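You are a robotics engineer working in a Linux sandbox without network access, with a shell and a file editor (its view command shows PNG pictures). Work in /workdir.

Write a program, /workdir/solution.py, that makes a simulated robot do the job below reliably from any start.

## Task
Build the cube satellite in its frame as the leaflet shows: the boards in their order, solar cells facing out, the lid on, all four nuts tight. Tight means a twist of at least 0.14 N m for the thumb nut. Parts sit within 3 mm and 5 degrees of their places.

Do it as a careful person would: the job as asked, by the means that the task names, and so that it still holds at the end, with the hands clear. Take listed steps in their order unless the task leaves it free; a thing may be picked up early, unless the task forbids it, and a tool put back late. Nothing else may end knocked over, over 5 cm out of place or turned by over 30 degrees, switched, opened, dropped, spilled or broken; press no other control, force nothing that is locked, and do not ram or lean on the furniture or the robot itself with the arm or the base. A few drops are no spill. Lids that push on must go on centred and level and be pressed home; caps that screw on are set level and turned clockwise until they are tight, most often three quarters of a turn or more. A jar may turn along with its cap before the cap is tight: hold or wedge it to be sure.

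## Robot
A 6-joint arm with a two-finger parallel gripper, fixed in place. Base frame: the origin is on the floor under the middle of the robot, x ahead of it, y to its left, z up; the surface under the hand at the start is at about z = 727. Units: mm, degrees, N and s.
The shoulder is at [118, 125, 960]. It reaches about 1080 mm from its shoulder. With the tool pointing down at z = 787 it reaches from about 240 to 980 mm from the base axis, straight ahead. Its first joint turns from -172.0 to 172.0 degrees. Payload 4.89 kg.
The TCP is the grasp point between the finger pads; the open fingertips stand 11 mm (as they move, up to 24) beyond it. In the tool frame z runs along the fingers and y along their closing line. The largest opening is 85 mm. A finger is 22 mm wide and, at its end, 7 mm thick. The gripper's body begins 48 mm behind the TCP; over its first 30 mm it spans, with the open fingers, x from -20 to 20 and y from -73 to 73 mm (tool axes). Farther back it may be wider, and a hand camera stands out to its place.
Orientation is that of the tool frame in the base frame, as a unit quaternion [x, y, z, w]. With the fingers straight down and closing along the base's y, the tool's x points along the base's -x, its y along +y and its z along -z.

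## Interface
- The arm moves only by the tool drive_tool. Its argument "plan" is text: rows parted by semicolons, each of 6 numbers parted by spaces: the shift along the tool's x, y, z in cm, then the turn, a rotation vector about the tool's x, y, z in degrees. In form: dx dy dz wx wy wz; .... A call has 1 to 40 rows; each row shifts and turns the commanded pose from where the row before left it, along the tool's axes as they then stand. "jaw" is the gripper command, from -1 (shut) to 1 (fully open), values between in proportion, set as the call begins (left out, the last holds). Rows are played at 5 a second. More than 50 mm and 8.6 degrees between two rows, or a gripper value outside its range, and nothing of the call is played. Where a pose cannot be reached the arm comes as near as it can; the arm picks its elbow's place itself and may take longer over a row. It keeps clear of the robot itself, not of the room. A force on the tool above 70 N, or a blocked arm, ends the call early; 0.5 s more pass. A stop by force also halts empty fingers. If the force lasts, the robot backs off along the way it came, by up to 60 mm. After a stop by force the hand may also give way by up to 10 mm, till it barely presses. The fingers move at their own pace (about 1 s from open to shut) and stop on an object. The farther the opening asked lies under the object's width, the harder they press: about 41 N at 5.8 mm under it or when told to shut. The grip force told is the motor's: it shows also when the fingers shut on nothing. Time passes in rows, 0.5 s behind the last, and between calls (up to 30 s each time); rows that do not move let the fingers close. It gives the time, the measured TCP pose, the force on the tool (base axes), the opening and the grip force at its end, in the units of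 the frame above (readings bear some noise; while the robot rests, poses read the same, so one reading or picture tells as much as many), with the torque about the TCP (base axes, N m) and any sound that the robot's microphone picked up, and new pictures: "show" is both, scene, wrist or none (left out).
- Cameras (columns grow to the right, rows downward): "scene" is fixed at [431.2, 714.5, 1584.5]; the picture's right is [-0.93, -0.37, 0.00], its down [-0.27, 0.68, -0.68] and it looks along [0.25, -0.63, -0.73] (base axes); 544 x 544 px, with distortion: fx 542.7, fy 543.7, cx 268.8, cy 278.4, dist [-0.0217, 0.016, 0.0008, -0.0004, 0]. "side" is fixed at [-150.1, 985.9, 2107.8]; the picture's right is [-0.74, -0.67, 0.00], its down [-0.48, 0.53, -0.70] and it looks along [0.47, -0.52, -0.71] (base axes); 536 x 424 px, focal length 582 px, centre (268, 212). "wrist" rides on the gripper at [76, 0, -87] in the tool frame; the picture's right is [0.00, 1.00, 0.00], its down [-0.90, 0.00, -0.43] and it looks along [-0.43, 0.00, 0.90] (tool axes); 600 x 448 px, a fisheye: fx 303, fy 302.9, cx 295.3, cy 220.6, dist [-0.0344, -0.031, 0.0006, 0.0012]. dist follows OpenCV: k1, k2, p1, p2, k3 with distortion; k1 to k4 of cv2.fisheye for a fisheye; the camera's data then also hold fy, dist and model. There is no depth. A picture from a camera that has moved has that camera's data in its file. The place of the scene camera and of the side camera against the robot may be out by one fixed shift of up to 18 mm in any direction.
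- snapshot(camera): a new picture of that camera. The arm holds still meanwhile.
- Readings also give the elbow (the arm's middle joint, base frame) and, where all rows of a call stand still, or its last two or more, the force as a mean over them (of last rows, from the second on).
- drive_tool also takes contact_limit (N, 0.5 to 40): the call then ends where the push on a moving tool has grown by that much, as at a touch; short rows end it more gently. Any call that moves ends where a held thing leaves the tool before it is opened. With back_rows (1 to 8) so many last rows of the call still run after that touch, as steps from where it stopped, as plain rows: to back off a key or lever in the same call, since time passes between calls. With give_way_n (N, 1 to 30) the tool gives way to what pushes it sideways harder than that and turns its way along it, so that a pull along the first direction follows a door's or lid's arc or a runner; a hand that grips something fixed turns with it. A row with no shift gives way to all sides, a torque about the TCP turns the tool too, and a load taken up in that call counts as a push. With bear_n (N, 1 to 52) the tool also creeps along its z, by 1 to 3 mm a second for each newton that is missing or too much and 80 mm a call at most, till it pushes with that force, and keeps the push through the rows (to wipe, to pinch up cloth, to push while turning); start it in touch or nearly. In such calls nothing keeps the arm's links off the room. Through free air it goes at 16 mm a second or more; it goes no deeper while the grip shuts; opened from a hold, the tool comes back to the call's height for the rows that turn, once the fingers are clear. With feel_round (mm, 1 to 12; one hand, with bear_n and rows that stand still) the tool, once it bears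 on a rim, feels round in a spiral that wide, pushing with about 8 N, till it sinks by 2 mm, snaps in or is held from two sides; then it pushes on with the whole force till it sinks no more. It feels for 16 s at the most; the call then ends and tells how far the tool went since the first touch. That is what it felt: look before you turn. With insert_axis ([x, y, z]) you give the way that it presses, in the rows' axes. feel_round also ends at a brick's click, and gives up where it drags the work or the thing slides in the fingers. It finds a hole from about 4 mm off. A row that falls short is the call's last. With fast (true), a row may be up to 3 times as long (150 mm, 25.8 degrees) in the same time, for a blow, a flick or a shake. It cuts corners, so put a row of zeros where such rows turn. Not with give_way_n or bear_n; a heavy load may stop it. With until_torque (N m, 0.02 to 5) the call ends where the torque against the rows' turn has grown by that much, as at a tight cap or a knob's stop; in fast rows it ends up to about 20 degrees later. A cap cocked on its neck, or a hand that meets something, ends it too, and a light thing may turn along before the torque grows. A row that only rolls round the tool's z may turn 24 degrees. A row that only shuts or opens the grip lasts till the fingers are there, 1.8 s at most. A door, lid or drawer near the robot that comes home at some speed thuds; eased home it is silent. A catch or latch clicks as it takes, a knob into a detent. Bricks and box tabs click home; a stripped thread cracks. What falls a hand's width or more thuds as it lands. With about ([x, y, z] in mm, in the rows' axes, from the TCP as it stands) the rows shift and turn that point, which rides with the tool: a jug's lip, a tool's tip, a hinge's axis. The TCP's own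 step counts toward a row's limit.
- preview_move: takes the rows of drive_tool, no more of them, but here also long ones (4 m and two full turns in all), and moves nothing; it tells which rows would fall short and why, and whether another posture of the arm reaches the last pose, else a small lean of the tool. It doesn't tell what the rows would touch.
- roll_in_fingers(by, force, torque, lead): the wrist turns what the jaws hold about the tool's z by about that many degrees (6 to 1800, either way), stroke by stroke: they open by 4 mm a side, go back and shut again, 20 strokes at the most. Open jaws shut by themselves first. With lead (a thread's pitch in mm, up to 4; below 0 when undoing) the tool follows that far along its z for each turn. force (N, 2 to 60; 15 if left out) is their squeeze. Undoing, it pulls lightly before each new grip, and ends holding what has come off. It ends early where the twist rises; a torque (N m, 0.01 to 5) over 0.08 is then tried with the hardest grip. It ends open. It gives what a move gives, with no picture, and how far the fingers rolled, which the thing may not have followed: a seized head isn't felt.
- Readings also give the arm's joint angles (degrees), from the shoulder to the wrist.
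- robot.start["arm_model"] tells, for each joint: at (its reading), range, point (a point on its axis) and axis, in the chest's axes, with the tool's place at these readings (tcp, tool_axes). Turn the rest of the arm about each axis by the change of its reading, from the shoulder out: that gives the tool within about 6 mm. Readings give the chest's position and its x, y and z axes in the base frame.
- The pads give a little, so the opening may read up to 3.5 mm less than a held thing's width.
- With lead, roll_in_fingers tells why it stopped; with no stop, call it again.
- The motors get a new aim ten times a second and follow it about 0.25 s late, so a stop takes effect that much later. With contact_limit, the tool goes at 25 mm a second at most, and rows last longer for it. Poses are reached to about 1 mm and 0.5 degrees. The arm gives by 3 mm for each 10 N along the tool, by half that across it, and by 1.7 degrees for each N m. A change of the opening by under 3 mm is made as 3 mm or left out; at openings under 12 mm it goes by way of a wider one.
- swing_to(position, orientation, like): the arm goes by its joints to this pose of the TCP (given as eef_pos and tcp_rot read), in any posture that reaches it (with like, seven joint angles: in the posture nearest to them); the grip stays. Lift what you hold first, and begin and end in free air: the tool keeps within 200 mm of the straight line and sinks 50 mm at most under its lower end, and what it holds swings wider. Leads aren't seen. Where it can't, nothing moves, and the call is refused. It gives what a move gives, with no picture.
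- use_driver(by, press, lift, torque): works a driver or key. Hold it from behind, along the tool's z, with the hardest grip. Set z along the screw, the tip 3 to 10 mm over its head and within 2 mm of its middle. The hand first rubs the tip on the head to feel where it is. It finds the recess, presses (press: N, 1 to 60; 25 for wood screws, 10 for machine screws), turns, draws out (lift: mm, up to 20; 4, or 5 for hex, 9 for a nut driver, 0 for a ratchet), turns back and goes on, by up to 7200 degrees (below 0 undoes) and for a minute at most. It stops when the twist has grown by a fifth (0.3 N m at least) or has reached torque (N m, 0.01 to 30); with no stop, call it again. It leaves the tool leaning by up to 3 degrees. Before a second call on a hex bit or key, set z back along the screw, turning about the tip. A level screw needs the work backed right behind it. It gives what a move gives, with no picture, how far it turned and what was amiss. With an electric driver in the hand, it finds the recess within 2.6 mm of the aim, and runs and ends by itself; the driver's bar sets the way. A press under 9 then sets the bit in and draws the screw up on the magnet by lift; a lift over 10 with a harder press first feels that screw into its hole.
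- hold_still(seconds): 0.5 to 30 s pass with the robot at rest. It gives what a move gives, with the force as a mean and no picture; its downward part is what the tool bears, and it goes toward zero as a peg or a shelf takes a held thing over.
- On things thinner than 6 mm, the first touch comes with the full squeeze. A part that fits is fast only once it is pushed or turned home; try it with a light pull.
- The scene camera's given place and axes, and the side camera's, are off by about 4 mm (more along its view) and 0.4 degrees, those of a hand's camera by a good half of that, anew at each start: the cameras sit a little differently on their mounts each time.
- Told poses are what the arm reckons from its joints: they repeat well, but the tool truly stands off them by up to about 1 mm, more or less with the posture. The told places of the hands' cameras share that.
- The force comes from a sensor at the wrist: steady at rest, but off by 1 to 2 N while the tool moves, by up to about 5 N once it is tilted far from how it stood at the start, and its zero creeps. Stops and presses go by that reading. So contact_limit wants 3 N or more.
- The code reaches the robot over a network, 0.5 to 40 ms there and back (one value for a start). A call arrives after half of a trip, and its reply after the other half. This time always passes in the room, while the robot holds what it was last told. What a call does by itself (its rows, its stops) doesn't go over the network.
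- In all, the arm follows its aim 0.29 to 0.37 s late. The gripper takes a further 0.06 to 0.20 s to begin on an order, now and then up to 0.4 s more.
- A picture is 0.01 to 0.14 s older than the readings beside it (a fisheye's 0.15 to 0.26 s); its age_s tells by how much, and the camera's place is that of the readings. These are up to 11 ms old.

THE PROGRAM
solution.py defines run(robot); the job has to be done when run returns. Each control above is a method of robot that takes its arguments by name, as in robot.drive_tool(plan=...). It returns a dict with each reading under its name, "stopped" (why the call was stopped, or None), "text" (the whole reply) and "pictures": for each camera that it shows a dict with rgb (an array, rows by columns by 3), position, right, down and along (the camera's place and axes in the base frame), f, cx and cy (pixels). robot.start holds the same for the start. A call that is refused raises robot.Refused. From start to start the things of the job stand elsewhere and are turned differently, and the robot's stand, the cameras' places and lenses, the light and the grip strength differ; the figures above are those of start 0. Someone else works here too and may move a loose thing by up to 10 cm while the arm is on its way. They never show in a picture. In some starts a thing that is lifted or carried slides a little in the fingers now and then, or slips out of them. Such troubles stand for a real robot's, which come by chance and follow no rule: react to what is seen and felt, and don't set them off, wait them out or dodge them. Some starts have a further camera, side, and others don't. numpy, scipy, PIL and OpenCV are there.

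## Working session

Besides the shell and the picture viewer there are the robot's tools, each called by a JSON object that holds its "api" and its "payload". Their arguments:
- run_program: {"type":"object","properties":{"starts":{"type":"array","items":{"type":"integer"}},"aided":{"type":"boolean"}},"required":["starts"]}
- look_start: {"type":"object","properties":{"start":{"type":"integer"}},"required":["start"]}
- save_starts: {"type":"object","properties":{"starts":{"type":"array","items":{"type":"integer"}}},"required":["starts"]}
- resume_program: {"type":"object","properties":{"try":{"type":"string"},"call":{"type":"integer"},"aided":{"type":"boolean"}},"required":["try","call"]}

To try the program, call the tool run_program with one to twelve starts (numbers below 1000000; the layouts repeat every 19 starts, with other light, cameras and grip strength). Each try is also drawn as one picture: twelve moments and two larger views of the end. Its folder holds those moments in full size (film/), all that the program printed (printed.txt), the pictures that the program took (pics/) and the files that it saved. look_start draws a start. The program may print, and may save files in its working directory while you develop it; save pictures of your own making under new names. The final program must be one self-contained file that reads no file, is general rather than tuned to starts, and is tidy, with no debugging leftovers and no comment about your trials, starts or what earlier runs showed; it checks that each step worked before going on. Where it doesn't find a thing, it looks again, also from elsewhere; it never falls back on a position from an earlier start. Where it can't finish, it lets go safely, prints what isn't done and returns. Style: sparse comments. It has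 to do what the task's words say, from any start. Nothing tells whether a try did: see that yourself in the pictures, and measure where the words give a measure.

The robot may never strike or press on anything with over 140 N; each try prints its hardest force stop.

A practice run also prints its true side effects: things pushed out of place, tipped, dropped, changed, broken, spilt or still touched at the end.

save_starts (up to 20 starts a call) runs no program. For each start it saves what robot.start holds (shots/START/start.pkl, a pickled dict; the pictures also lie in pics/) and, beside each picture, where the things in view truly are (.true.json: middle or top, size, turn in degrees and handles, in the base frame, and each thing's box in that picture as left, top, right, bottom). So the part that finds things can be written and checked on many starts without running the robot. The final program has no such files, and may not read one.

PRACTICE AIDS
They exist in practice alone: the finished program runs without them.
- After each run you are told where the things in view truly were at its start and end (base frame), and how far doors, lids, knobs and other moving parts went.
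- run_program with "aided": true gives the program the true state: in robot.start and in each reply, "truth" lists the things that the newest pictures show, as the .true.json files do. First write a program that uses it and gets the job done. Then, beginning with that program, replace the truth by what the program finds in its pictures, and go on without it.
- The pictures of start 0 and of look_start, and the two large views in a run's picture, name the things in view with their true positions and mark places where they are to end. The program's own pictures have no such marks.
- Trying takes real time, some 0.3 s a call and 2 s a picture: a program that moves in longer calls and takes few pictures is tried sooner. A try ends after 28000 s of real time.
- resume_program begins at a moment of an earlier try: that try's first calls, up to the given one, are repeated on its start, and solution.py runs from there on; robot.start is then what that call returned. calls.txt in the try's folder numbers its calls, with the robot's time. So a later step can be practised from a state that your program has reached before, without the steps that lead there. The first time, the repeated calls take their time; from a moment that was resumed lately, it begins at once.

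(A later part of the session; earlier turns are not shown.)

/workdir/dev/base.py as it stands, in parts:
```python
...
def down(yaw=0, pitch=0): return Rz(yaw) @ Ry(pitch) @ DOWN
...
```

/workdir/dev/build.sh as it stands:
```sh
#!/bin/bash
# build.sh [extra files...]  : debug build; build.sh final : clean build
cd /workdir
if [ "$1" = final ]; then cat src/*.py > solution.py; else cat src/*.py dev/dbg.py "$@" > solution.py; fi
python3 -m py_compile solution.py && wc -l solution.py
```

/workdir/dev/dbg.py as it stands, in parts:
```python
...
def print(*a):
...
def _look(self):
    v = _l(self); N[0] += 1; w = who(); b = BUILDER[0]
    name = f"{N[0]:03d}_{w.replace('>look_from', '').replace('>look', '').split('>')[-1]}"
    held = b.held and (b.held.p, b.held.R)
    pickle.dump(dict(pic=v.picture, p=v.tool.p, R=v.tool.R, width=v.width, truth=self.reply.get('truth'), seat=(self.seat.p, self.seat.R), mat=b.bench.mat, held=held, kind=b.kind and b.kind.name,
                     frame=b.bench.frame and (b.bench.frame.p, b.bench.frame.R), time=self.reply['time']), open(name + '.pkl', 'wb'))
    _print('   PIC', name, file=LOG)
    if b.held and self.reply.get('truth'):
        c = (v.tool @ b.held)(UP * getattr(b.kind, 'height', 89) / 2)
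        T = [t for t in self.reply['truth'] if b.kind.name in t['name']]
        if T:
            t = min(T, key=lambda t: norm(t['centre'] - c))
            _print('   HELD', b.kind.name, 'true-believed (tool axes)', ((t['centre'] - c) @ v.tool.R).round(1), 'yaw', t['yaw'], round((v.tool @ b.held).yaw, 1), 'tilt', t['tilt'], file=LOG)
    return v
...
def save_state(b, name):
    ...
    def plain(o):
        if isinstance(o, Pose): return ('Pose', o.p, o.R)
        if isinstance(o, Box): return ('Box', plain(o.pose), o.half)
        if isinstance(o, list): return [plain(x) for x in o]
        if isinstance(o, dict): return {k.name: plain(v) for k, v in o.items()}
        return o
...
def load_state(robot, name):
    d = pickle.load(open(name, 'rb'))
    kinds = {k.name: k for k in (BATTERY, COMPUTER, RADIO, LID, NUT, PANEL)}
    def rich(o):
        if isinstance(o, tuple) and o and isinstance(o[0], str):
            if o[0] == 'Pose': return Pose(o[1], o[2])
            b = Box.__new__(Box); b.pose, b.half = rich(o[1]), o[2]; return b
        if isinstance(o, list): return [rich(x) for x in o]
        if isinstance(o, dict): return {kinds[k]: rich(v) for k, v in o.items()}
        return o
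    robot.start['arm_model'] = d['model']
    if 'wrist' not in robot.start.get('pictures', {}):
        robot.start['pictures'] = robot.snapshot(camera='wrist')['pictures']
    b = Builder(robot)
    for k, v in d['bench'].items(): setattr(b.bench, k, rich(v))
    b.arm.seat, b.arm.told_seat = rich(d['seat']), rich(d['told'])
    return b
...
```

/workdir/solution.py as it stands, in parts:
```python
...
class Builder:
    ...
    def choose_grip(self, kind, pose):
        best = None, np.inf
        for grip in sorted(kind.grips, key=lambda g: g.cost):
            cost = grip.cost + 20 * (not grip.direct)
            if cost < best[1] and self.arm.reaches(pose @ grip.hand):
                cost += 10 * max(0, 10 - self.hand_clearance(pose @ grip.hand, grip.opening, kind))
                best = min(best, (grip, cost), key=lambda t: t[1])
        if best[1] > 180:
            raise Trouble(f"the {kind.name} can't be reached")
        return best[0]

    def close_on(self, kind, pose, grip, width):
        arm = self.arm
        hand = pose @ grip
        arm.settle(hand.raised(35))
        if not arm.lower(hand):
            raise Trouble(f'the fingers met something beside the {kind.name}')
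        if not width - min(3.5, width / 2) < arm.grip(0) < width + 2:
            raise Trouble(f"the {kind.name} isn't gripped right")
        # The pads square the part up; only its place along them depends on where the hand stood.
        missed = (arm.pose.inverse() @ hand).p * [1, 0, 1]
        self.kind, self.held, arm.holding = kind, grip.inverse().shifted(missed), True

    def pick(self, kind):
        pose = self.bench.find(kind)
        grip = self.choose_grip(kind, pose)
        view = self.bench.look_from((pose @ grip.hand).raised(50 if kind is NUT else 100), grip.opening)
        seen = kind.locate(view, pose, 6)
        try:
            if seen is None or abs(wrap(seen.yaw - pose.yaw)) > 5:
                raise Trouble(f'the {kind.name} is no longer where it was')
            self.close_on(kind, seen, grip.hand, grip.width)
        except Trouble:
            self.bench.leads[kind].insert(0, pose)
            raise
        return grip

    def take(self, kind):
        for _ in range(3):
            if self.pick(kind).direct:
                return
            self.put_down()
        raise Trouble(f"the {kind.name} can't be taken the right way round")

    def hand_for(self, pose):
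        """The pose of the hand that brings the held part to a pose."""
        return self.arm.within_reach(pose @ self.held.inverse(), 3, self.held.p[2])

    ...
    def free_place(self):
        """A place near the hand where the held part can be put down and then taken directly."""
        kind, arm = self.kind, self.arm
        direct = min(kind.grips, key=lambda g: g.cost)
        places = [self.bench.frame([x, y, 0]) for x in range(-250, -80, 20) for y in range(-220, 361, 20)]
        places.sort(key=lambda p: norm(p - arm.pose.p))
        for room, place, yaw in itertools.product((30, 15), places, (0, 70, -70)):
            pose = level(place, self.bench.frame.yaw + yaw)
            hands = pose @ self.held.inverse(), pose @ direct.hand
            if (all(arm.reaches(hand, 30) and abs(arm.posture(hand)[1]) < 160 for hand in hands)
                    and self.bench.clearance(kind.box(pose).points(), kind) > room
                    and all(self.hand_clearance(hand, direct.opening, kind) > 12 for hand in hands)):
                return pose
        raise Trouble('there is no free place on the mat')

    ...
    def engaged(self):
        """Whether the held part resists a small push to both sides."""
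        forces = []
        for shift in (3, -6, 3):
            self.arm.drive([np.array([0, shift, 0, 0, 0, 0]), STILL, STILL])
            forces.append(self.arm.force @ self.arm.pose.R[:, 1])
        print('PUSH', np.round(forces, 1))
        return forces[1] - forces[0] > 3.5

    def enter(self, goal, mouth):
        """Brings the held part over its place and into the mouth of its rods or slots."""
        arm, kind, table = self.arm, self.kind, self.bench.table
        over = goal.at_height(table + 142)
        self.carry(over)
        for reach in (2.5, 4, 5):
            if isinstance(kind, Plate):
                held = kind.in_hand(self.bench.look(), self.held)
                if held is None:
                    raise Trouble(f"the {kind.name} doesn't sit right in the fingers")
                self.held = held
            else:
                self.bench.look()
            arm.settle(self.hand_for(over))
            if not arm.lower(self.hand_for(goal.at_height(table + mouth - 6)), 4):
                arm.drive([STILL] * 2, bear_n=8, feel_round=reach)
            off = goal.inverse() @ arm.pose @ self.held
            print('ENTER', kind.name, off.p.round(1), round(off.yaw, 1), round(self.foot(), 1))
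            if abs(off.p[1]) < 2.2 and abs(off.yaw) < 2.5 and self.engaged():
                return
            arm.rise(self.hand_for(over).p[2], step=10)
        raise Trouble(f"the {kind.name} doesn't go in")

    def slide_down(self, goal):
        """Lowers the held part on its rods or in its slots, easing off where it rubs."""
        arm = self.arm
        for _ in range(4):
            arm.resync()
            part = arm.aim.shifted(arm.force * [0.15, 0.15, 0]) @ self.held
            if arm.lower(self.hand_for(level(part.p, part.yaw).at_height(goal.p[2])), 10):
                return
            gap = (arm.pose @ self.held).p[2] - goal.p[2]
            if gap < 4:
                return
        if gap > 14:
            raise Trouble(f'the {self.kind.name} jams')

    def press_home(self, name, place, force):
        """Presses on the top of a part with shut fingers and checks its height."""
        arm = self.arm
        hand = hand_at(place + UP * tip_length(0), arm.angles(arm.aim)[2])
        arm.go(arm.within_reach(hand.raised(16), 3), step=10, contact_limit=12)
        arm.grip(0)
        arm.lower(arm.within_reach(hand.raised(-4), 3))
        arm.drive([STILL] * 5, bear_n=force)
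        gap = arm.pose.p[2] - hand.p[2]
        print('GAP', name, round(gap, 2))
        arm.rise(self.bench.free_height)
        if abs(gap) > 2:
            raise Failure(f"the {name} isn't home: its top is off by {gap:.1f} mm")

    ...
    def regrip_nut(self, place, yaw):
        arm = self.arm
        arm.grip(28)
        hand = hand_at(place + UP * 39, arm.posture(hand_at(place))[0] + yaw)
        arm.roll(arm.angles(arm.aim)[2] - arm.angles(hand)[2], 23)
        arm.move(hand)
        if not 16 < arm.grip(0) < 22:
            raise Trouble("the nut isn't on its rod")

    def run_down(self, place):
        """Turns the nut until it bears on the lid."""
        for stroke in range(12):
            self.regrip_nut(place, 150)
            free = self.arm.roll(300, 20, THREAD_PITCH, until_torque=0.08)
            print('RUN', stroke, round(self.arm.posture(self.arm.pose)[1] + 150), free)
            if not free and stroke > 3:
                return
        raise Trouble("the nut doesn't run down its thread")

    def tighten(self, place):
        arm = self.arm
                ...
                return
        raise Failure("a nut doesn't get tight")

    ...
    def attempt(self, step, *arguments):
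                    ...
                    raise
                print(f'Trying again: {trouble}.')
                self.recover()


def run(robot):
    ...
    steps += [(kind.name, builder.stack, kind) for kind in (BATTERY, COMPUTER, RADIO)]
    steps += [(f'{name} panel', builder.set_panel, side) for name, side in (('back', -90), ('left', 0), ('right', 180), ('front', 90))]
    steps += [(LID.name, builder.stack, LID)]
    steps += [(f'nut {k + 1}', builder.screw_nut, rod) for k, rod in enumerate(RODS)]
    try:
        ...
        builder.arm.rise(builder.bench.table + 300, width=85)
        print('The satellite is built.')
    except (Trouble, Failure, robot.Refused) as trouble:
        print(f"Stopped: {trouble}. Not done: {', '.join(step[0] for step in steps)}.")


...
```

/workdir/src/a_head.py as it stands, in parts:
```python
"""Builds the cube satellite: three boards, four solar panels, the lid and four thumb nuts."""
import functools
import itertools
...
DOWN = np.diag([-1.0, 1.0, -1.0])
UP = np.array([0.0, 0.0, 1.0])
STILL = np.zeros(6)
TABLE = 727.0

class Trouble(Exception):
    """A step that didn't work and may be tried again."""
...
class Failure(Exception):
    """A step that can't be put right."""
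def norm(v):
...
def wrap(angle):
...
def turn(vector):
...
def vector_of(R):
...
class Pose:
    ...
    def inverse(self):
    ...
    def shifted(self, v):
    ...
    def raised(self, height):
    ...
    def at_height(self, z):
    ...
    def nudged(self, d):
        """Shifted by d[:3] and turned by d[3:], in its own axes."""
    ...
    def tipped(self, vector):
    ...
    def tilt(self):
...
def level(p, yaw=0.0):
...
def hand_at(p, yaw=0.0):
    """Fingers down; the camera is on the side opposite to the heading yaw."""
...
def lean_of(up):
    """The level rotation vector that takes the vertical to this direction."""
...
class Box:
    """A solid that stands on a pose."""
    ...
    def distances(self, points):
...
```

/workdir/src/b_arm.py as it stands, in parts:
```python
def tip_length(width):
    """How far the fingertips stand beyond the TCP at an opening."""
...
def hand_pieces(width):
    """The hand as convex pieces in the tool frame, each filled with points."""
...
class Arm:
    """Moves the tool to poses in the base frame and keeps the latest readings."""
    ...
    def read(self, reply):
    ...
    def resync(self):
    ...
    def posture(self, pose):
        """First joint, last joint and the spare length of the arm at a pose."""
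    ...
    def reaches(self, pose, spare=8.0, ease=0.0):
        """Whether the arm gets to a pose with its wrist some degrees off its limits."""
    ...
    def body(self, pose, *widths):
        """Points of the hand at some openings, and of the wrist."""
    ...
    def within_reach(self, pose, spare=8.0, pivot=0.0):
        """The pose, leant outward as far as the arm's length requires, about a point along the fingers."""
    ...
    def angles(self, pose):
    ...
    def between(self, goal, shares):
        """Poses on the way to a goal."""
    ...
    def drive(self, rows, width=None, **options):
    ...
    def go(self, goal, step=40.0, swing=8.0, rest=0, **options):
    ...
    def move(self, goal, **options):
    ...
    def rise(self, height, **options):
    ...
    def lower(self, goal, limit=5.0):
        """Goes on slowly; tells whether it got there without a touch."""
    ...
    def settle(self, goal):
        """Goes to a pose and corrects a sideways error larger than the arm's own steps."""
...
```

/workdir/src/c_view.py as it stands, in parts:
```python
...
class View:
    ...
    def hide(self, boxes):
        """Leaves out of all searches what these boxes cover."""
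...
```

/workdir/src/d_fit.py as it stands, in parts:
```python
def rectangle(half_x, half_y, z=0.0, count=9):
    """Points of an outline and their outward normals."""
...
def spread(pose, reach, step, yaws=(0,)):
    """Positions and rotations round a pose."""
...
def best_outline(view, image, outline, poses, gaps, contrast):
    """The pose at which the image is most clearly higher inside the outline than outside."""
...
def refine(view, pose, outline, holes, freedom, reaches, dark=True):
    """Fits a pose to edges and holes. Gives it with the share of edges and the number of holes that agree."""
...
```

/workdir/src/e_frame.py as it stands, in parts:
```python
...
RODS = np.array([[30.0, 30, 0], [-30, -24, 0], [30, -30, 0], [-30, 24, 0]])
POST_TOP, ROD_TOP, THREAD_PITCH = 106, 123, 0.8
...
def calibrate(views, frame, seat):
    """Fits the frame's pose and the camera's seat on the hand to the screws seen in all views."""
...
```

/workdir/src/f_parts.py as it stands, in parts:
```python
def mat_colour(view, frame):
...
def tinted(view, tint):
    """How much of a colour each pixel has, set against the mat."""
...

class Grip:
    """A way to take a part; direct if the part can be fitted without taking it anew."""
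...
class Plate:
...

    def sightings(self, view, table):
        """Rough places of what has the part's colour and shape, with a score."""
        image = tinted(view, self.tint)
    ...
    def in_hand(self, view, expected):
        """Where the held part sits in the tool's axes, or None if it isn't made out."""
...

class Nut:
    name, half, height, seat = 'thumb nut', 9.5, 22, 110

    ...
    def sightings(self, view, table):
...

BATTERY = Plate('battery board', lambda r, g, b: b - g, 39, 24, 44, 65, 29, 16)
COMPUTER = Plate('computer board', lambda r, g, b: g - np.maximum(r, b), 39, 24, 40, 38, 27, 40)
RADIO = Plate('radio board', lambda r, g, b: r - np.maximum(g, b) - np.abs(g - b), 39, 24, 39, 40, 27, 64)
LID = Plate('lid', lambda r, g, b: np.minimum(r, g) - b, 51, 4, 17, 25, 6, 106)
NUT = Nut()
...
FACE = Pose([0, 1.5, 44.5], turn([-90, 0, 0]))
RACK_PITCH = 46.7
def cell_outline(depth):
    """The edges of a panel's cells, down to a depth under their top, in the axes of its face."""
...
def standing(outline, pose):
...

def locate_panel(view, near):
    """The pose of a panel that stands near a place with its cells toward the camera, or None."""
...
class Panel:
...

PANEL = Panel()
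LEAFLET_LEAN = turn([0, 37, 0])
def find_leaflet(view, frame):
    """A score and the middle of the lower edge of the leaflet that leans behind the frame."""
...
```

View /workdir/v/a.png

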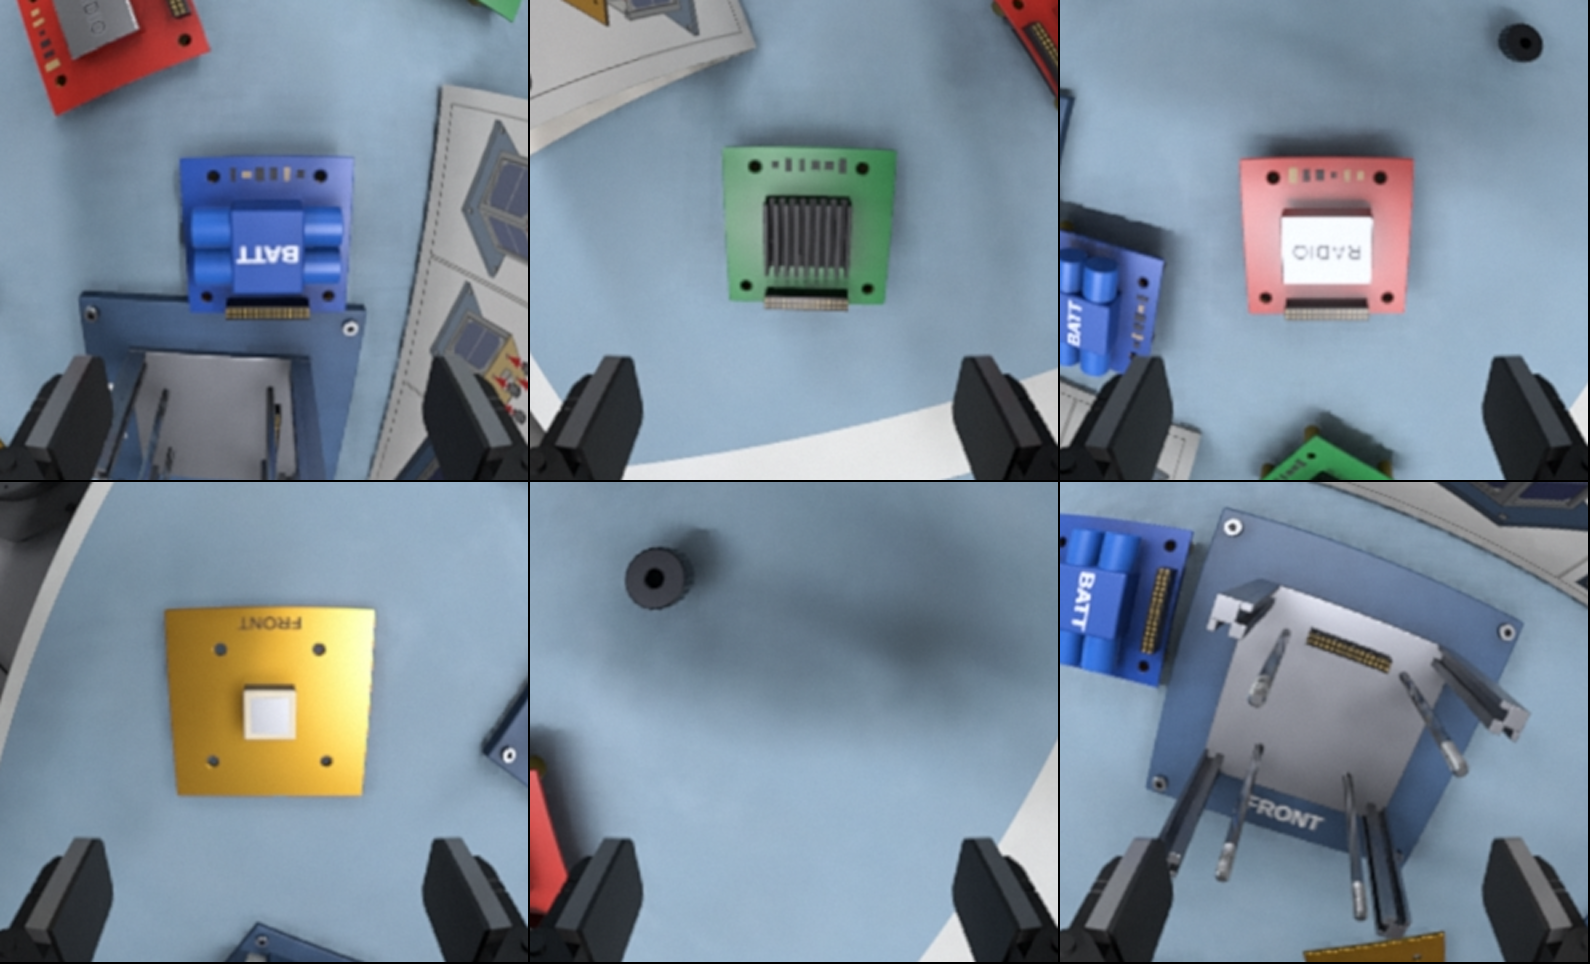

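```bash
cd /workdir; python3 - <<'E'
s=open('src/f_parts.py').read()
i=s.index('class Grip:'); j=s.index('    def sightings(self, view, table):\n        """Rough')
s=s[:i]+'''def slanted(p, yaw=0.0, slant=0.0, beyond=0.0):
    """Fingertips turned about their closing line, some way beyond a point."""
    return hand_at(p, yaw).nudged([0, 0, 0, 0, slant, 0]) @ Pose(UP * beyond)


class Grip:
    """A way to take a part: to fit it at once, or to put it down at a tilt, rest, and take it anew."""

    def __init__(self, tips, width, opening, rest=None, cost=0.0):
        self.hand = tips @ Pose(-UP * tip_length(width))
        self.width, self.opening, self.rest = width, opening, rest
        self.cost = cost if rest is None else cost + 30 + 2 * rest


class Part:
    """A part's axes stand at the middle of its foot; those of its core lie in its flat side, if it has one."""
    mouth, rest = ROD_TOP, 0
    turns = [Pose()]

    def box(self, pose):
        return Box(pose, self.half, self.half, self.height)

    def lowest(self, pose):
        return self.box(pose).points()[:, 2].min()

    def attitude(self, held, rest):
        """The most upright hand that sets the held part down on the origin at a tilt."""
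        lean = lean_of(DOWN @ (held @ self.core).R[:, 2])
        hand = hand_at([0, 0, 0]).tipped(lean * (rest / max(norm(lean), 1e-6) - 1))
        return hand.shifted(-np.r_[(hand @ held @ self.core).p[:2], self.lowest(hand @ held)])

    def usable(self, grips):
        """The grips that leave the hand over the table when the part is put down."""
        def clear(grip):
            hand = np.concatenate(hand_pieces(round(grip.width)) + hand_pieces(round(grip.opening)))
            return self.attitude(grip.hand.inverse(), grip.rest)(hand)[:, 2].min() > 0.5
        return [grip for grip in grips if grip.rest is None or clear(grip)]

    def viewpoint(self, pose, yaw):
        return hand_at(pose.p + UP * 165, yaw)


class Plate(Part):
    """A flat square part with the four keyed holes and a block on top to take it by."""

    def __init__(self, name, tint, half, top, height, block, tips, seat):
        self.name, self.tint, self.half, self.top, self.height, self.seat = name, tint, half, top, height, seat
        self.core = Pose(UP * (top - 1))
        self.holes = RODS + UP * top
        self.square = rectangle(half, half, top, 8)
        points, normals = rectangle(half, half, top, 14)
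        board = half < 42
        covered = (normals[:, 0] > 0) | (normals[:, 0] == 0) & (block > 60)
        keep = ~(covered & (np.abs(np.cross(points, normals)[:, 2]) < 24) & board)
        self.edges = points[keep], normals[keep]
        grips = [Grip(slanted(UP * tips), block, block + 18)]
        for yaw in (0, 180, 90, -90):
            if not (board and yaw % 180):
                grips += [Grip(slanted(UP * (tips + abs(slant) / 5), yaw, slant), block, block + 18, 0, abs(slant) / 2)
                          for slant in range(-30, 31, 6)]
            if board:
                grips += [Grip(slanted(self.core.p, yaw, side * slant, 3 + 8 * abs(np.cos(np.radians(slant)))), 78, 85, rest, 30)
                          for side in (-1, 1) for slant, rest in BOARD_SLANTS]
            else:
                edge = level(UP * top / 2, yaw) @ Pose(R=turn([90, 0, 0]))
                grips += [Grip(edge @ slanted([x, 0, half - 18], flip, slant), top, 24, 35, abs(x) / 5)
                          for x in (-30, 0, 30) for flip in (0, 180) for slant in range(-45, 46, 15)]
        self.grips = self.usable(grips)

    def likeness(self, view):
        return np.clip((tinted(view, self.tint) - 0.1) / 0.2, 0, 1)

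'''+s[j:]
i=s.index('class Nut:'); j=s.index('    def sightings(self, view, table):\n        image = darkness')
s=s[:i]+'''class Nut(Part):
    name, half, height, seat = 'thumb nut', 9.5, 22, 110
    core = Pose(UP * 11)
    turns = [Pose(R=turn(UP * yaw)) for yaw in range(0, 360, 15)]

    def __init__(self):
        grips = [Grip(slanted(UP * 10), 19, 36), Grip(slanted(UP * 19, 0, 180), 19, 36, 180)]
        for side in (-1, 1):
            grips += [Grip(slanted(UP * 10.5, 0, side * slant), 19, 36, 0, slant / 3) for slant in (8, 16, 24, 35, 45, 55)]
            grips += [Grip(slanted(UP * 15, 0, side * slant, 4), 19, 36, 90) for slant in (70, 90, 110)]
            grips += [Grip(slanted(UP * 12.5, 0, side * slant), 19, 36, 90) for slant in (125, 135)]
            grips += [Grip(self.core @ Pose(R=turn([90 * side, 0, 0])) @ slanted([0, 0, -4]), 22, 38, 90, 10)]
        self.grips = self.usable(grips)

'''+s[j:]
s=s.replace("BATTERY = Plate(","BOARD_SLANTS = (0, 0), (15, 0), (30, 0), (45, 0), (55, 0), (75, 20), (90, 35), (110, 55), (120, 65), (130, 72), (180, 180)\nBATTERY = Plate(")
i=s.index('def locate_panel'); j=s.index('PANEL = Panel()')
s=s[:i]+'''class Panel(Part):
    name, half, height, seat = 'solar panel', 43, 89, 16
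    mouth, rest = POST_TOP, 35
    core = FACE.nudged([0, 0, -1.5, 0, 0, 0])
    turns = [Pose(), Pose(UP * 89, turn([0, 180, 0]))]

    def __init__(self):
        spots = [(0, 54, 0)] + [(x, z, slant) for x in range(-30, 31, 10) for z in (64, 73) for slant in range(-45, 46, 15)]
        grips = [Grip(slanted([x, 0, z], flip, slant), 3, 24, None, z - 54 + abs(x) / 2 + abs(slant) / 3)
                 for x, z, slant in spots for flip in (0, 180)]
        for yaw, z in ((0, 28), (90, 27), (-90, 27)):
            edge = Pose(self.core.p, turn([0, yaw, 0]))
            grips += [Grip(edge @ slanted([x, 0, z], flip, slant), 3, 24, self.rest, abs(x) / 5)
                      for x in (-28, 0, 28) for flip in (0, 180) for slant in range(-45, 46, 15)]
        self.grips = self.usable(grips)

    def box(self, pose):
        return Box(pose, self.half, 1.5, self.height)

    def viewpoint(self, pose, yaw):
        return pose @ hand_at([0, 20, 130], -90)

    def locate(self, view, near, reach):
        """The pose of a panel that stands near a place with its cells toward the camera, or None."""
        image = tinted(view, blue)
        outline = cell_outline(55)
        score, pose = best_outline(view, image, standing(outline, FACE), spread(near, reach + 8, 1.5, (-3, 0, 3)), (1.5, 3), 0.5)
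        if score < 0.6:
            return None
        face, share, _ = refine(view, pose @ FACE, outline, [], np.array([10, 0.3, 10, 1, 2, 0.5]), (2, 1.5))
        pose = face @ FACE.inverse()
        return level(pose(UP * 78), pose.yaw).raised(-78) if share > 0.7 else None


'''+s[j:]
open('src/f_parts.py','w').write(s)
E
cat > src/g_bench.py <<'E'


class Bench:
    """Knows what stands on the table, keeps the hand clear of it, and finds the parts."""

    def __init__(self, arm):
        self.arm = arm
        self.table = TABLE
        self.frame = self.leaflet = self.rack = self.mat = self.edge = None
        self.fixed, self.fitted = [], []
        self.leads = {kind: [] for kind in (BATTERY, COMPUTER, RADIO, LID, NUT, PANEL)}
        self.fallen = set()

    def top(self):
        """The table, up to its front edge once that is known."""
        if self.edge is None:
            return Box(Pose(UP * (self.table - 150)), 3000, 3000, 150)
        return Box(self.frame @ Pose([self.edge + 1000, 0, -150]), 1000, 2000, 150)

    def loose(self, but=None):
        return [(kind, pose) for kind, poses in self.leads.items() for pose in poses[:kind.count] if pose is not but]

    def boxes(self, but=None):
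        return self.fixed + [kind.box(pose) for kind, pose in self.fitted + self.loose(but)]

    def clearance(self, points, but=None):
        return min([box.distances(points).min() for box in self.boxes(but)], default=np.inf)

    def lift(self, points, margin, but=None):
        return max(box.lift(points, margin) for box in [self.top()] + self.boxes(but))

    def travel(self, goal, load=(), **options):
        """Goes to a pose over all that stands between, no higher than the hand and its load have to be."""
        arm = self.arm
        floor = self.table + (max([kind.height for kind, _ in self.loose() if kind is not PANEL], default=10) + 10 if len(load) else 80)
        t = np.linspace(0, 1, 21)
        poses = arm.between(goal, t)
        heights = []
        for pose in poses:
            points = np.r_[arm.body(pose, arm.width, options.get('width', arm.width))[::3], pose(np.reshape(load, (-1, 3)))]
            heights.append(pose.p[2] + max(self.lift(points, 18), floor - points[:, 2].min()))
        heights = np.array(heights)
        heights[[0, -1]] = np.maximum(heights[[0, -1]], [arm.aim.p[2], goal.p[2]])
        step = 25 if len(load) else 40
        arm.rise(heights[0], step=step)
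        i = 0
        while i < len(t) - 1:
            i += 1 + np.argmax((heights[i + 1:] - heights[i]) / (t[i + 1:] - t[i]) + 8 * t[i + 1:])
            arm.move(arm.within_reach(poses[i].at_height(heights[i]), 3), step=step, **options)
        if heights[-1] > goal.p[2] + 1:
            arm.move(goal, step=step)

    def look(self):
        view = self.arm.look()
        view.mat = self.mat
        return view

    def look_from(self, pose, width=85):
        self.travel(self.arm.within_reach(pose), width=width)
        return self.look()

    def look_round(self, place, distances):
        """Views of a place from four sides, each from as near as there is room."""
        arm = self.arm
        first, roll, _ = arm.posture(arm.aim)
        views = []
        for yaw in arm.posture(hand_at(place))[0] + np.array([135, 45, -45, -135]) * (1 if roll < 0 else -1):
            for distance in distances:
                pose = arm.within_reach(level(place, yaw) @ Pose(R=turn([0, -15, 0])) @ hand_at(UP * distance), 8, distance)
                if arm.reaches(pose, 5) and self.lift(arm.body(pose, 85), 18) < 0:
                    views.append(self.look_from(pose))
                    break
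        return views

    def find_frame(self):
        for place in ((830, 20), (800, -200), (800, 240), (650, 0), (620, -300), (620, 300)):
            frame = find_frame(self.look_from(hand_at([*place, self.table + 305])), self.table)
            if frame is None:
                continue
            view = self.look_from(hand_at(frame.p + [40, 0, 280]))
            frame = find_frame(view, self.table)
            if frame is not None and self.measure_frame(frame):
                return
        raise Trouble("the frame wasn't found")

    def measure_frame(self, rough):
        """Looks at the frame from all sides, which also gives the camera's true seat on the hand."""
        poses = [hand_at([40, 0, 253]), hand_at([-20, 0, 165])]
        poses += [hand_at(UP * 165, yaw) for yaw in (-90, -160, 90, 150)]
        poses += [Pose(UP * 13, turn(lean)) @ hand_at(UP * 185) for lean in ((25, 0, 0), (-25, 0, 0), (0, -22, 0))]
        poses = [rough @ pose for pose in poses]
        views = [self.look_from(pose) for pose in poses if self.arm.reaches(pose, -40)]
        found = calibrate(views, rough, self.arm.seat)
        if found is None:
            return False
        self.frame, self.arm.seat = found
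        self.table = self.frame.p[2]
        self.mat = views[0].mat = mat_colour(views[0], self.frame)
        self.leaflet = Box(find_leaflet(views[0], self.frame)[1] @ Pose(R=LEAFLET_LEAN) @ Pose([22, 0, 0]), 25, 205, 340)
        self.fixed = [self.leaflet, Box(self.frame, 80, 80, 8), Box(self.frame, 51, 51, 16)]
        self.fixed += [Box(self.frame @ Pose([x, y, 0]), 6, 6, POST_TOP) for x in (-45, 45) for y in (-45, 45)]
        self.fixed += [Box(self.frame @ Pose(rod), 4, 4, ROD_TOP) for rod in RODS]
        return True

    def on_mat(self, pose):
        x, y, _ = self.frame.inverse()(pose.p)
        return -340 < x < 240 and abs(y) < 500

    def spot(self, kind, views):
        """Rough places of upright parts of a kind in some views, the likeliest first."""
        hidden = [Box(self.frame, 82, 82, 16), Box(self.frame, 52, 52, 132)] + self.fixed
        hidden += [other.box(pose) for other, pose in self.loose() if other is PANEL or kind is NUT and other is not NUT]
        seen = [s for view in views for s in kind.sightings(view.hide(hidden), self.table) if self.on_mat(s[1])]
        places = []
        for _, pose in sorted(seen, key=lambda s: -s[0]):
            if all(norm(pose.p - other.p) > kind.half + 6 for other in places):
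                places.append(pose)
        return places

    def survey(self, number=0):
        near, far, side = ((-190, -20, 0), (-130, 60, 110), (-230, 20, -110))[number % 3]
        places = [(near, -270), (far, -270), (far, 0), (far, 290), (near, 290), (near, 0)]
        views = [self.look_from(self.frame @ hand_at([x, y + side, 300])) for x, y in places]
        if self.rack is None:
            self.find_rack(views)
        for kind in (BATTERY, COMPUTER, RADIO, LID, NUT):
            self.leads[kind] = self.spot(kind, views)
        return views

    def find_rack(self, views):
        hidden = [Box(self.frame, 82, 82, 16), Box(self.frame, 52, 52, 132), self.leaflet]
        score, rack = max((find_rack(view.hide(hidden), self.table) for view in views), key=lambda t: t[0])
        if score > 0.4:
            self.rack = rack
            self.fixed.append(Box(rack.at_height(self.table), 50, 95, 14))
            self.leads[PANEL] = [rack @ Pose([0, k * RACK_PITCH, 0]) for k in (1.5, 0.5, -0.5, -1.5)]

    def note(self, kind, pose, fallen):
        self.leads[kind].insert(0, pose)
        if fallen:
            self.fallen.add(pose)

    def glance(self, kind, near):
        view = self.look_from(kind.viewpoint(near, self.arm.posture(hand_at(near.p))[0]))
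        return kind.locate(view, near, 12)

    def find(self, kind):
        leads = self.leads[kind]
        while leads:
            pose = self.glance(kind, leads[0])
            del leads[0]
            if pose is not None:
                self.note(kind, pose, False)
                return pose
        raise Trouble(f"no {kind.name} was found")
E
python3 - <<'E'
s=open('/workdir/src/f_parts.py').read()
s=s.replace("    mouth, rest = ROD_TOP, 0\n","    count, mouth, rest = 1, ROD_TOP, 0\n").replace("    mouth, rest = POST_TOP, 35\n","    count, mouth, rest = 4, POST_TOP, 35\n")
s=s.replace("name, half, height, seat = 'thumb nut', 9.5, 22, 110","name, count, half, height, seat = 'thumb nut', 4, 9.5, 22, 110")
open('/workdir/src/f_parts.py','w').write(s)
E
cat > src/h_job.py <<'E'


class Builder:
    def __init__(self, robot):
        self.arm = Arm(robot)
        self.bench = Bench(self.arm)
        self.kind = self.held = self.rest = None
        self.failed = []

    def room(self, hand, grip, part, ease):
        """How much room the hand has at a grip and on its way there; None if too little."""
        arm, bench = self.arm, self.bench
        before = hand @ Pose(-UP * APPROACH)
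        there, coming = arm.body(hand, grip.opening, grip.width), arm.body(before, grip.opening)
        if bench.top().distances(there).min() < 0.5 + ease or not arm.reaches(before, -25, ease):
            return None
        room = bench.clearance(np.r_[there, arm.body(hand @ Pose(-UP * APPROACH / 2), grip.opening)], part)
        return room if room > -2 and bench.lift(coming, 0, part) < 0 else None

    def fits(self, kind, grip, goal):
        """Whether the arm can bring a part into its guides with this grip."""
        hand = goal.raised(kind.mouth - kind.seat - 20) @ grip.hand
        return self.arm.reaches(hand, -25) and self.bench.lift(self.arm.body(hand, grip.opening), 2) < 0

    def choose_grip(self, kind, pose, goal, ease=0.0, part=None):
        """The best way to take a part, as a turn of the part's axes and a grip, or None."""
        options = []
        for twin, grip in itertools.product(kind.turns, kind.grips):
            hand = pose @ twin @ grip.hand
            if hand.R[2, 2] < 0.2 and self.arm.reaches(hand, 8, ease) and not (ease and grip.rest):
                cost = grip.cost + (180 - hand.tilt) / 5 + 20 * abs(hand.R[2, 1]) + abs(self.arm.posture(hand)[1]) / 60
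                cost += sum(40 for other in self.failed if norm(other.p - hand.p) < 12 and norm(vector_of(other.R.T @ hand.R)) < 25)
                options.append((cost, hand, twin, grip))
        best = np.inf, None
        for cost, hand, twin, grip in sorted(options, key=lambda option: option[0]):
            if cost >= best[0]:
                break
            room = self.room(hand, grip, part or pose, ease)
            if room is not None and (grip.rest is not None or kind is not PANEL or self.fits(kind, grip, goal)):
                best = min(best, (cost + 8 * max(0, 8 - room), (twin, grip)), key=lambda t: t[0])
        return best[1]

    def pick(self, kind, pose, twin, grip):
        arm, bench = self.arm, self.bench
        hand = pose @ twin @ grip.hand
        checked = pose in bench.fallen or kind is PANEL
        bench.fallen.add(pose)
        self.failed.append(hand)
        if not checked:
            seen = kind.locate(bench.look_from(hand.raised(50 if kind is NUT else 100), grip.opening), pose, 6)
            if seen is None or abs(wrap(seen.yaw - pose.yaw)) > 5:
                raise Trouble(f'the {kind.name} is no longer where it was')
            hand = seen @ twin @ grip.hand
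        before = arm.within_reach(hand @ Pose(-UP * APPROACH), 4)
        if checked:
            bench.travel(before, width=grip.opening)
        arm.settle(before)
        if not arm.lower(hand) and norm(arm.pose.p - hand.p) > 2.5:
            raise Trouble(f'the fingers met something beside the {kind.name}')
        if not grip.width - min(3.5, grip.width / 2) < arm.grip(0) < grip.width + 2:
            raise Trouble(f"the {kind.name} isn't gripped right")
        bench.leads[kind].remove(pose)
        self.failed.pop()
        # The pads square the part up; only its place along them depends on where the hand stood.
        missed = (arm.pose.inverse() @ hand).p * [1, 0, 1]
        self.kind, self.held, arm.holding = kind, grip.hand.inverse().shifted(missed), True
        self.rest = kind.rest if grip.rest is None else grip.rest

    def take(self, kind, goal):
        """Gets a part into the hand the right way round; False if it already lies in its guides."""
        for _ in range(9):
            pose = self.bench.find(kind)
            choice = self.choose_grip(kind, pose, goal)
            if choice is None:
                raise Trouble(f"the {kind.name} can't be reached")
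            self.pick(kind, pose, *choice)
            if choice[1].rest is None:
                return True
            self.put_down()
        raise Trouble(f"the {kind.name} can't be taken the right way round")

    def hand_for(self, pose):
        """The pose of the hand that brings the held part to a pose."""
        return self.arm.within_reach(pose @ self.held.inverse(), 3, self.held.p[2])

    def carry(self, pose):
        self.bench.travel(self.hand_for(pose), self.kind.box(self.held).points())

    def free_place(self, lane):
        """A pose near the hand, off a lane, in which the held part can be put down and taken again."""
        kind, arm, bench = self.kind, self.arm, self.bench
        attitude = kind.attitude(self.held, self.rest)
        places = [bench.frame([x, y, 0]) for x in range(-250, -80, 20) for y in range(-380, 381, 20)]
        places = [p for p in places if all(norm((p - q)[:2]) > 75 + 1.4 * kind.half for q in lane)]
        places.sort(key=lambda p: norm(p - arm.pose.p))
        yaws = sorted(range(-180, 180, 30), key=lambda yaw: abs(yaw - arm.angles(arm.aim)[2]))
        for room, place in itertools.product((55, 30, 15), places):
            if bench.clearance(place[None]) > room + kind.half:
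                for yaw in yaws:
                    hand = level(place, yaw) @ attitude
                    hands = [hand] + [hand @ self.held @ kind.grips[0].hand] * (isinstance(kind, Plate) and self.rest == 0)
                    if (all(arm.reaches(h, 30, 12) and bench.clearance(arm.body(h, 85)) > 12 for h in hands)
                            and bench.top().distances(arm.body(hand, arm.width)[-18:]).min() > 10
                            and bench.clearance(kind.box(hand @ self.held).points()) > room):
                        return hand @ self.held
        raise Trouble('there is no free place on the mat')

    def put_down(self, lane=()):
        kind, arm = self.kind, self.arm
        pose = self.free_place(lane)
        upright = self.rest == 0 and self.held.tilt > 148
        self.carry(pose.raised(20))
        arm.lower(self.hand_for(pose.raised(-6)), 4)
        self.bench.note(kind, pose, not upright)
        self.release(16)
        self.kind = None
        arm.go(arm.within_reach(arm.aim @ Pose(-UP * APPROACH), 4), step=10)

    def release(self, extra):
        self.arm.holding = False
        self.arm.grip(self.arm.width + extra)

    def offset(self, goal):
        """How the held part stands against its place."""
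        return goal.inverse() @ self.arm.pose @ self.held

    def engaged(self):
        """Whether the held part resists a small push to both sides."""
        forces = []
        for shift in (3, -6, 3):
            self.arm.drive([np.array([0, shift, 0, 0, 0, 0]), STILL, STILL])
            forces.append(self.arm.force @ self.arm.pose.R[:, 1])
        print('PUSH', np.round(forces, 1))
        return forces[1] - forces[0] > 3.5

    def enter(self, goal):
        """Brings the held part over its place and into the mouth of its rods or slots."""
        arm, kind = self.arm, self.kind
        over, mouth = goal.raised(142 - kind.seat), kind.mouth - kind.seat
        self.carry(over)
        for reach in (2.5, 4, 5):
            if isinstance(kind, Plate):
                held = kind.in_hand(self.bench.look(), self.held)
                if held is None:
                    raise Trouble(f"the {kind.name} doesn't sit right in the fingers")
                self.held = held
            arm.settle(self.hand_for(over))
            if not arm.lower(self.hand_for(goal.raised(mouth - 6)), 4):
                arm.drive([STILL] * 2, bear_n=8, feel_round=reach, insert_axis=list(-arm.pose.R[2]))
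            off = self.offset(goal)
            print('ENTER', kind.name, off.p.round(1), round(off.yaw, 1), round(off.p[2] - mouth, 1))
            if off.p[2] < mouth - 2.5 and abs(off.p[1]) < 2.2 and abs(off.yaw) < 2.5 and self.engaged():
                return
            arm.rise(self.hand_for(over).p[2], step=10)
        raise Trouble(f"the {kind.name} doesn't go in")

    def slide_down(self, goal):
        """Lowers the held part on its rods or in its slots, easing off where it rubs."""
        arm = self.arm
        if self.kind is PANEL:
            goal = goal.raised(self.bench.lift(arm.body(self.hand_for(goal), 12), 2))
        for _ in range(4):
            arm.resync()
            part = arm.aim.shifted(arm.force * [0.15, 0.15, 0]) @ self.held
            if arm.lower(self.hand_for(level(part.p, part.yaw).at_height(goal.p[2] - 2)), 10):
                return
            if self.offset(goal).p[2] < 2:
                return
        if self.offset(goal).p[2] > 12:
            raise Trouble(f'the {self.kind.name} jams')

    def press_home(self, goal, force):
        """Presses on the top of a part with shut fingers and checks its height."""
        arm, kind = self.arm, self.kind
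        hand = hand_at(goal(UP * (kind.height + tip_length(0))), arm.angles(arm.aim)[2])
        arm.grip(0)
        arm.go(arm.within_reach(hand.raised(10), 3), step=6, contact_limit=12)
        arm.lower(arm.within_reach(hand.raised(-4), 3))
        arm.drive([STILL] * 5, bear_n=force)
        gap = arm.pose.p[2] - hand.p[2]
        print('GAP', kind.name, round(gap, 2))
        arm.go(arm.within_reach(arm.aim.raised(25), 3), width=12)
        if not -2.6 < gap < 1.6:
            raise Trouble(f"the {kind.name} isn't home: its top is off by {gap:.1f} mm")

    def withdraw(self):
        """Lets go of the held part and lifts the fingers over its top."""
        arm = self.arm
        top = self.kind.box(arm.pose @ self.held).points()[:, 2].max()
        self.release(10)
        arm.rise(arm.aim.p[2] + top + 8 - arm.body(arm.aim, 0)[:, 2].min(), step=15)

    def fit(self, kind, goal):
        """Puts a board, a panel or the lid in its place."""
        if self.take(kind, goal):
            self.enter(goal)
            with contextlib.suppress(Slipped):
                self.slide_down(goal)
            self.withdraw()
        self.press_home(goal, 8 if kind is PANEL else 20)
        self.done(goal)

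    def done(self, goal):
        self.bench.fitted.append((self.kind, goal))
        if self.kind.count == 1:
            self.bench.leads[self.kind].clear()
        self.kind = None
        self.failed.clear()

    def regrip_nut(self, place, yaw):
        arm = self.arm
        arm.grip(28)
        hand = hand_at(place + UP * 39, arm.posture(hand_at(place))[0] + yaw)
        arm.roll(arm.angles(arm.aim)[2] - arm.angles(hand)[2], 23)
        arm.move(hand)
        if not 16 < arm.grip(0) < 22:
            raise Trouble("the nut isn't on its rod")

    def run_down(self, place):
        """Turns the nut until it bears on the lid."""
        for stroke in range(12):
            self.regrip_nut(place, 150)
            free = self.arm.roll(300, 20, THREAD_PITCH, until_torque=0.08)
            print('RUN', stroke, round(self.arm.posture(self.arm.pose)[1] + 150), free)
            if not free and stroke > 3:
                return
        raise Trouble("the nut doesn't run down its thread")

    def tighten(self, place):
        arm = self.arm
        for torque in (0.19, 0.19, 0.16, 0.16):
            self.regrip_nut(place, 60)
            free = arm.roll(90, 2.5, until_torque=torque)
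            print('TIGHT', torque, round(arm.posture(arm.pose)[1] + 60), free, arm.reply['moment'][2])
            if not free:
                arm.roll(10, 2.5)
                return
        raise Failure("a nut doesn't get tight")

    def screw_nut(self, goal):
        arm = self.arm
        if self.take(NUT, goal):
            self.enter(goal)
            with contextlib.suppress(Slipped):
                arm.lower(self.hand_for(goal), 4)
            print('NUTFOOT', round(self.offset(goal).p[2], 2))
            self.release(9)
        self.run_down(goal.p)
        self.tighten(goal.p)
        self.held = arm.pose.inverse() @ goal
        self.withdraw()
        self.press_home(goal, 4)
        self.done(goal)

    def recover(self):
        """Puts down what the hand still holds, or looks for what it has lost."""
        arm = self.arm
        if arm.holding:
            return self.put_down()
        arm.grip(max(24, arm.width + 10))
        arm.go(arm.within_reach(arm.aim @ Pose(-UP * APPROACH), 4), step=15)
        self.kind = None

    def attempt(self, step, *arguments):
        for left in range(6, -1, -1):
            try:
                return step(*arguments)
            except Trouble as trouble:
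                if not left:
                    raise
                print(f'Trying again: {trouble}.')
                self.recover()

    def steps(self):
        frame = self.bench.frame
        steps = [(kind.name, self.fit, kind, frame.raised(kind.seat)) for kind in (BATTERY, COMPUTER, RADIO)]
        steps += [(f'{name} panel', self.fit, PANEL, frame @ level(UP * PANEL.seat, side) @ Pose([0, 46, 0]))
                  for name, side in (('back', -90), ('left', 0), ('right', 180), ('front', 90))]
        steps += [(LID.name, self.fit, LID, frame.raised(LID.seat))]
        return steps + [(f'nut {k + 1}', self.screw_nut, frame @ Pose(rod + UP * NUT.seat)) for k, rod in enumerate(RODS)]


def run(robot):
    builder = Builder(robot)
    steps = [('the whole job',)]
    try:
        builder.attempt(builder.bench.find_frame)
        builder.attempt(builder.bench.survey)
        steps = builder.steps()
        while steps:
            builder.attempt(*steps[0][1:])
            steps.pop(0)
        builder.arm.rise(builder.bench.table + 300, width=85)
        print('The satellite is built.')
    except (Trouble, Failure, robot.Refused) as trouble:
        print(f"Stopped: {trouble}. Not done: {', '.join(step[0] for step in steps)}.")
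E
sed -i 's/^import functools/import contextlib\nimport functools/; s/^TABLE = 727.0/TABLE = 727.0\nAPPROACH = 45.0/' src/a_head.py
python3 - <<'E'
s=open('/workdir/dev/dbg.py').read()
s=s.replace("held = b.held and (b.held.p, b.held.R)","held = b.held and b.arm.holding and (b.held.p, b.held.R)").replace("if b.held and self.reply.get('truth'):","if held and self.reply.get('truth'):")
s=s.replace("""        if isinstance(o, Pose): return ('Pose', o.p, o.R)
""","""        if isinstance(o, Pose): return ('Pose', o.p, o.R, o in b.bench.fallen)
        if isinstance(o, Part): return ('Part', o.name)
        if isinstance(o, set): return set()
        if isinstance(o, tuple): return [plain(x) for x in o]
""")
s=s.replace("""            if o[0] == 'Pose': return Pose(o[1], o[2])
            b = Box.__new__(Box); b.pose, b.half = rich(o[1]), o[2]; return b
""","""            if o[0] == 'Pose':
                p = Pose(o[1], o[2])
                if o[3]: fallen.add(p)
                return p
            if o[0] == 'Part': return kinds[o[1]]
            x = Box.__new__(Box); x.pose, x.half = rich(o[1]), o[2]; return x
""").replace("    def rich(o):","    fallen = set()\n    def rich(o):").replace("    b.arm.seat, b.arm.told_seat","    b.bench.fallen = fallen\n    b.arm.seat, b.arm.told_seat")
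open('/workdir/dev/dbg.py','w').write(s)
E
cat > dev/collect.py <<'E'
# practice only: lets parts go on purpose and photographs them
def run(robot):
    b = Builder(robot); arm, bench = b.arm, b.bench
    rng = np.random.default_rng(int(abs(np.sum(robot.start['pictures']['wrist']['rgb'][::7, ::7].astype(int)))))
    bench.find_frame(); bench.survey()
    steps = b.steps()
    drops = MODE(rng)
    for k, step in enumerate(steps[:max(drops) + 1]):
        kind, goal = (NUT, step[2]) if k >= 8 else step[2:]
        try:
            if k not in drops:
                step[1](*step[2:]); continue
            start = bench.leads[kind][0].p
            b.take(kind, goal)
            way = (start - goal.p) * [1, 1, 0]; far = norm(way); way /= far
            d = rng.choice([rng.uniform(3, 40), rng.uniform(40, 110), rng.uniform(110, max(120, far))], p=[.3, .45, .25])
            at = level(goal.p + way * d, goal.yaw + rng.normal() * d / 8).at_height(bench.table + (142 if d < 125 else rng.uniform(95, 140)))
            b.carry(at); b.release(14); print('DROP', kind.name, round(d))
        except Slipped:
            print('SLIP', kind.name)
        except Trouble as e:
            print('TROUBLE', e); break
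        arm.holding = False; b.kind = None
        place = arm.pose.p * [1, 1, 0] + UP * (bench.table + 20)
        arm.rise(bench.table + 240)
        n0 = N[0]; wide = bench.look_round(place, (220, 260)); n1 = N[0]
        arm.drive([STILL], show='both')
        known = [(p @ kd.core).p for kd, p in bench.fitted + bench.loose() if kd is kind]
        T = [t for t in arm.reply['truth'] + [t for v in range(0) for t in []] if kind.name in t['name'] and (kind.count == 1 or all(norm(t['centre'] - p) > 12 for p in known))]
        if not T: print('FELL', kind.name, 'not seen'); continue
        t = min(T, key=lambda t: norm((t['centre'] - place)[:2]))
        print('FELL', kind.name, (t['centre'] - bench.frame.p).round(), t['yaw'], t['tilt'])
        save_state(b, f'state{k}.pkl')
        rough = level(np.array(t['centre'], float)).raised(-kind.height / 2)
        bench.note(kind, rough, True)
        bench.look_round(np.array(t['centre']) + rng.normal(size=3) * kind.half / 6, (100, 135, 170, 210))
        pickle.dump(dict(kind=kind.name, truth=t, wide=range(n0 + 1, n1 + 1), close=range(n1 + 1, N[0] + 1), place=place), open(f'case{k}.pkl', 'wb'))
        bench.leads[kind].remove(rough); bench.leads[kind].append(rough)
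        if kind is PANEL: bench.leads[kind].pop(); bench.fitted.append((kind, rough))
        if t['foot_top_z'][1] > bench.table + 90 and norm((t['centre'] - bench.frame.p)[:2]) < 70 and kind is not NUT: bench.fixed.append(Box(bench.frame, 90, 90, t['foot_top_z'][1] - bench.table))
Builder.run_down = Builder.tighten = lambda *a: None
E
echo 'MODE = lambda rng: list(range(int(rng.integers(3)), 3)) + [3, 4]' > dev/mode.py
dev/build.sh dev/collect.py dev/mode.py; cd dev; python3 -c "
from load import *
for k in (BATTERY,COMPUTER,RADIO,LID,NUT,PANEL): print(k.name,len(k.grips), sorted(set((g.rest or 0) for g in k.grips)))"
```

```text
1371 solution.py
battery board 103 [0, 20, 35, 55, 65, 72]
computer board 103 [0, 20, 35, 55, 65, 72]
radio board 103 [0, 20, 35, 55, 65, 72]
lid 213 [0, 35]
thumb nut 25 [0, 90]
solar panel 324 [0, 35]
```

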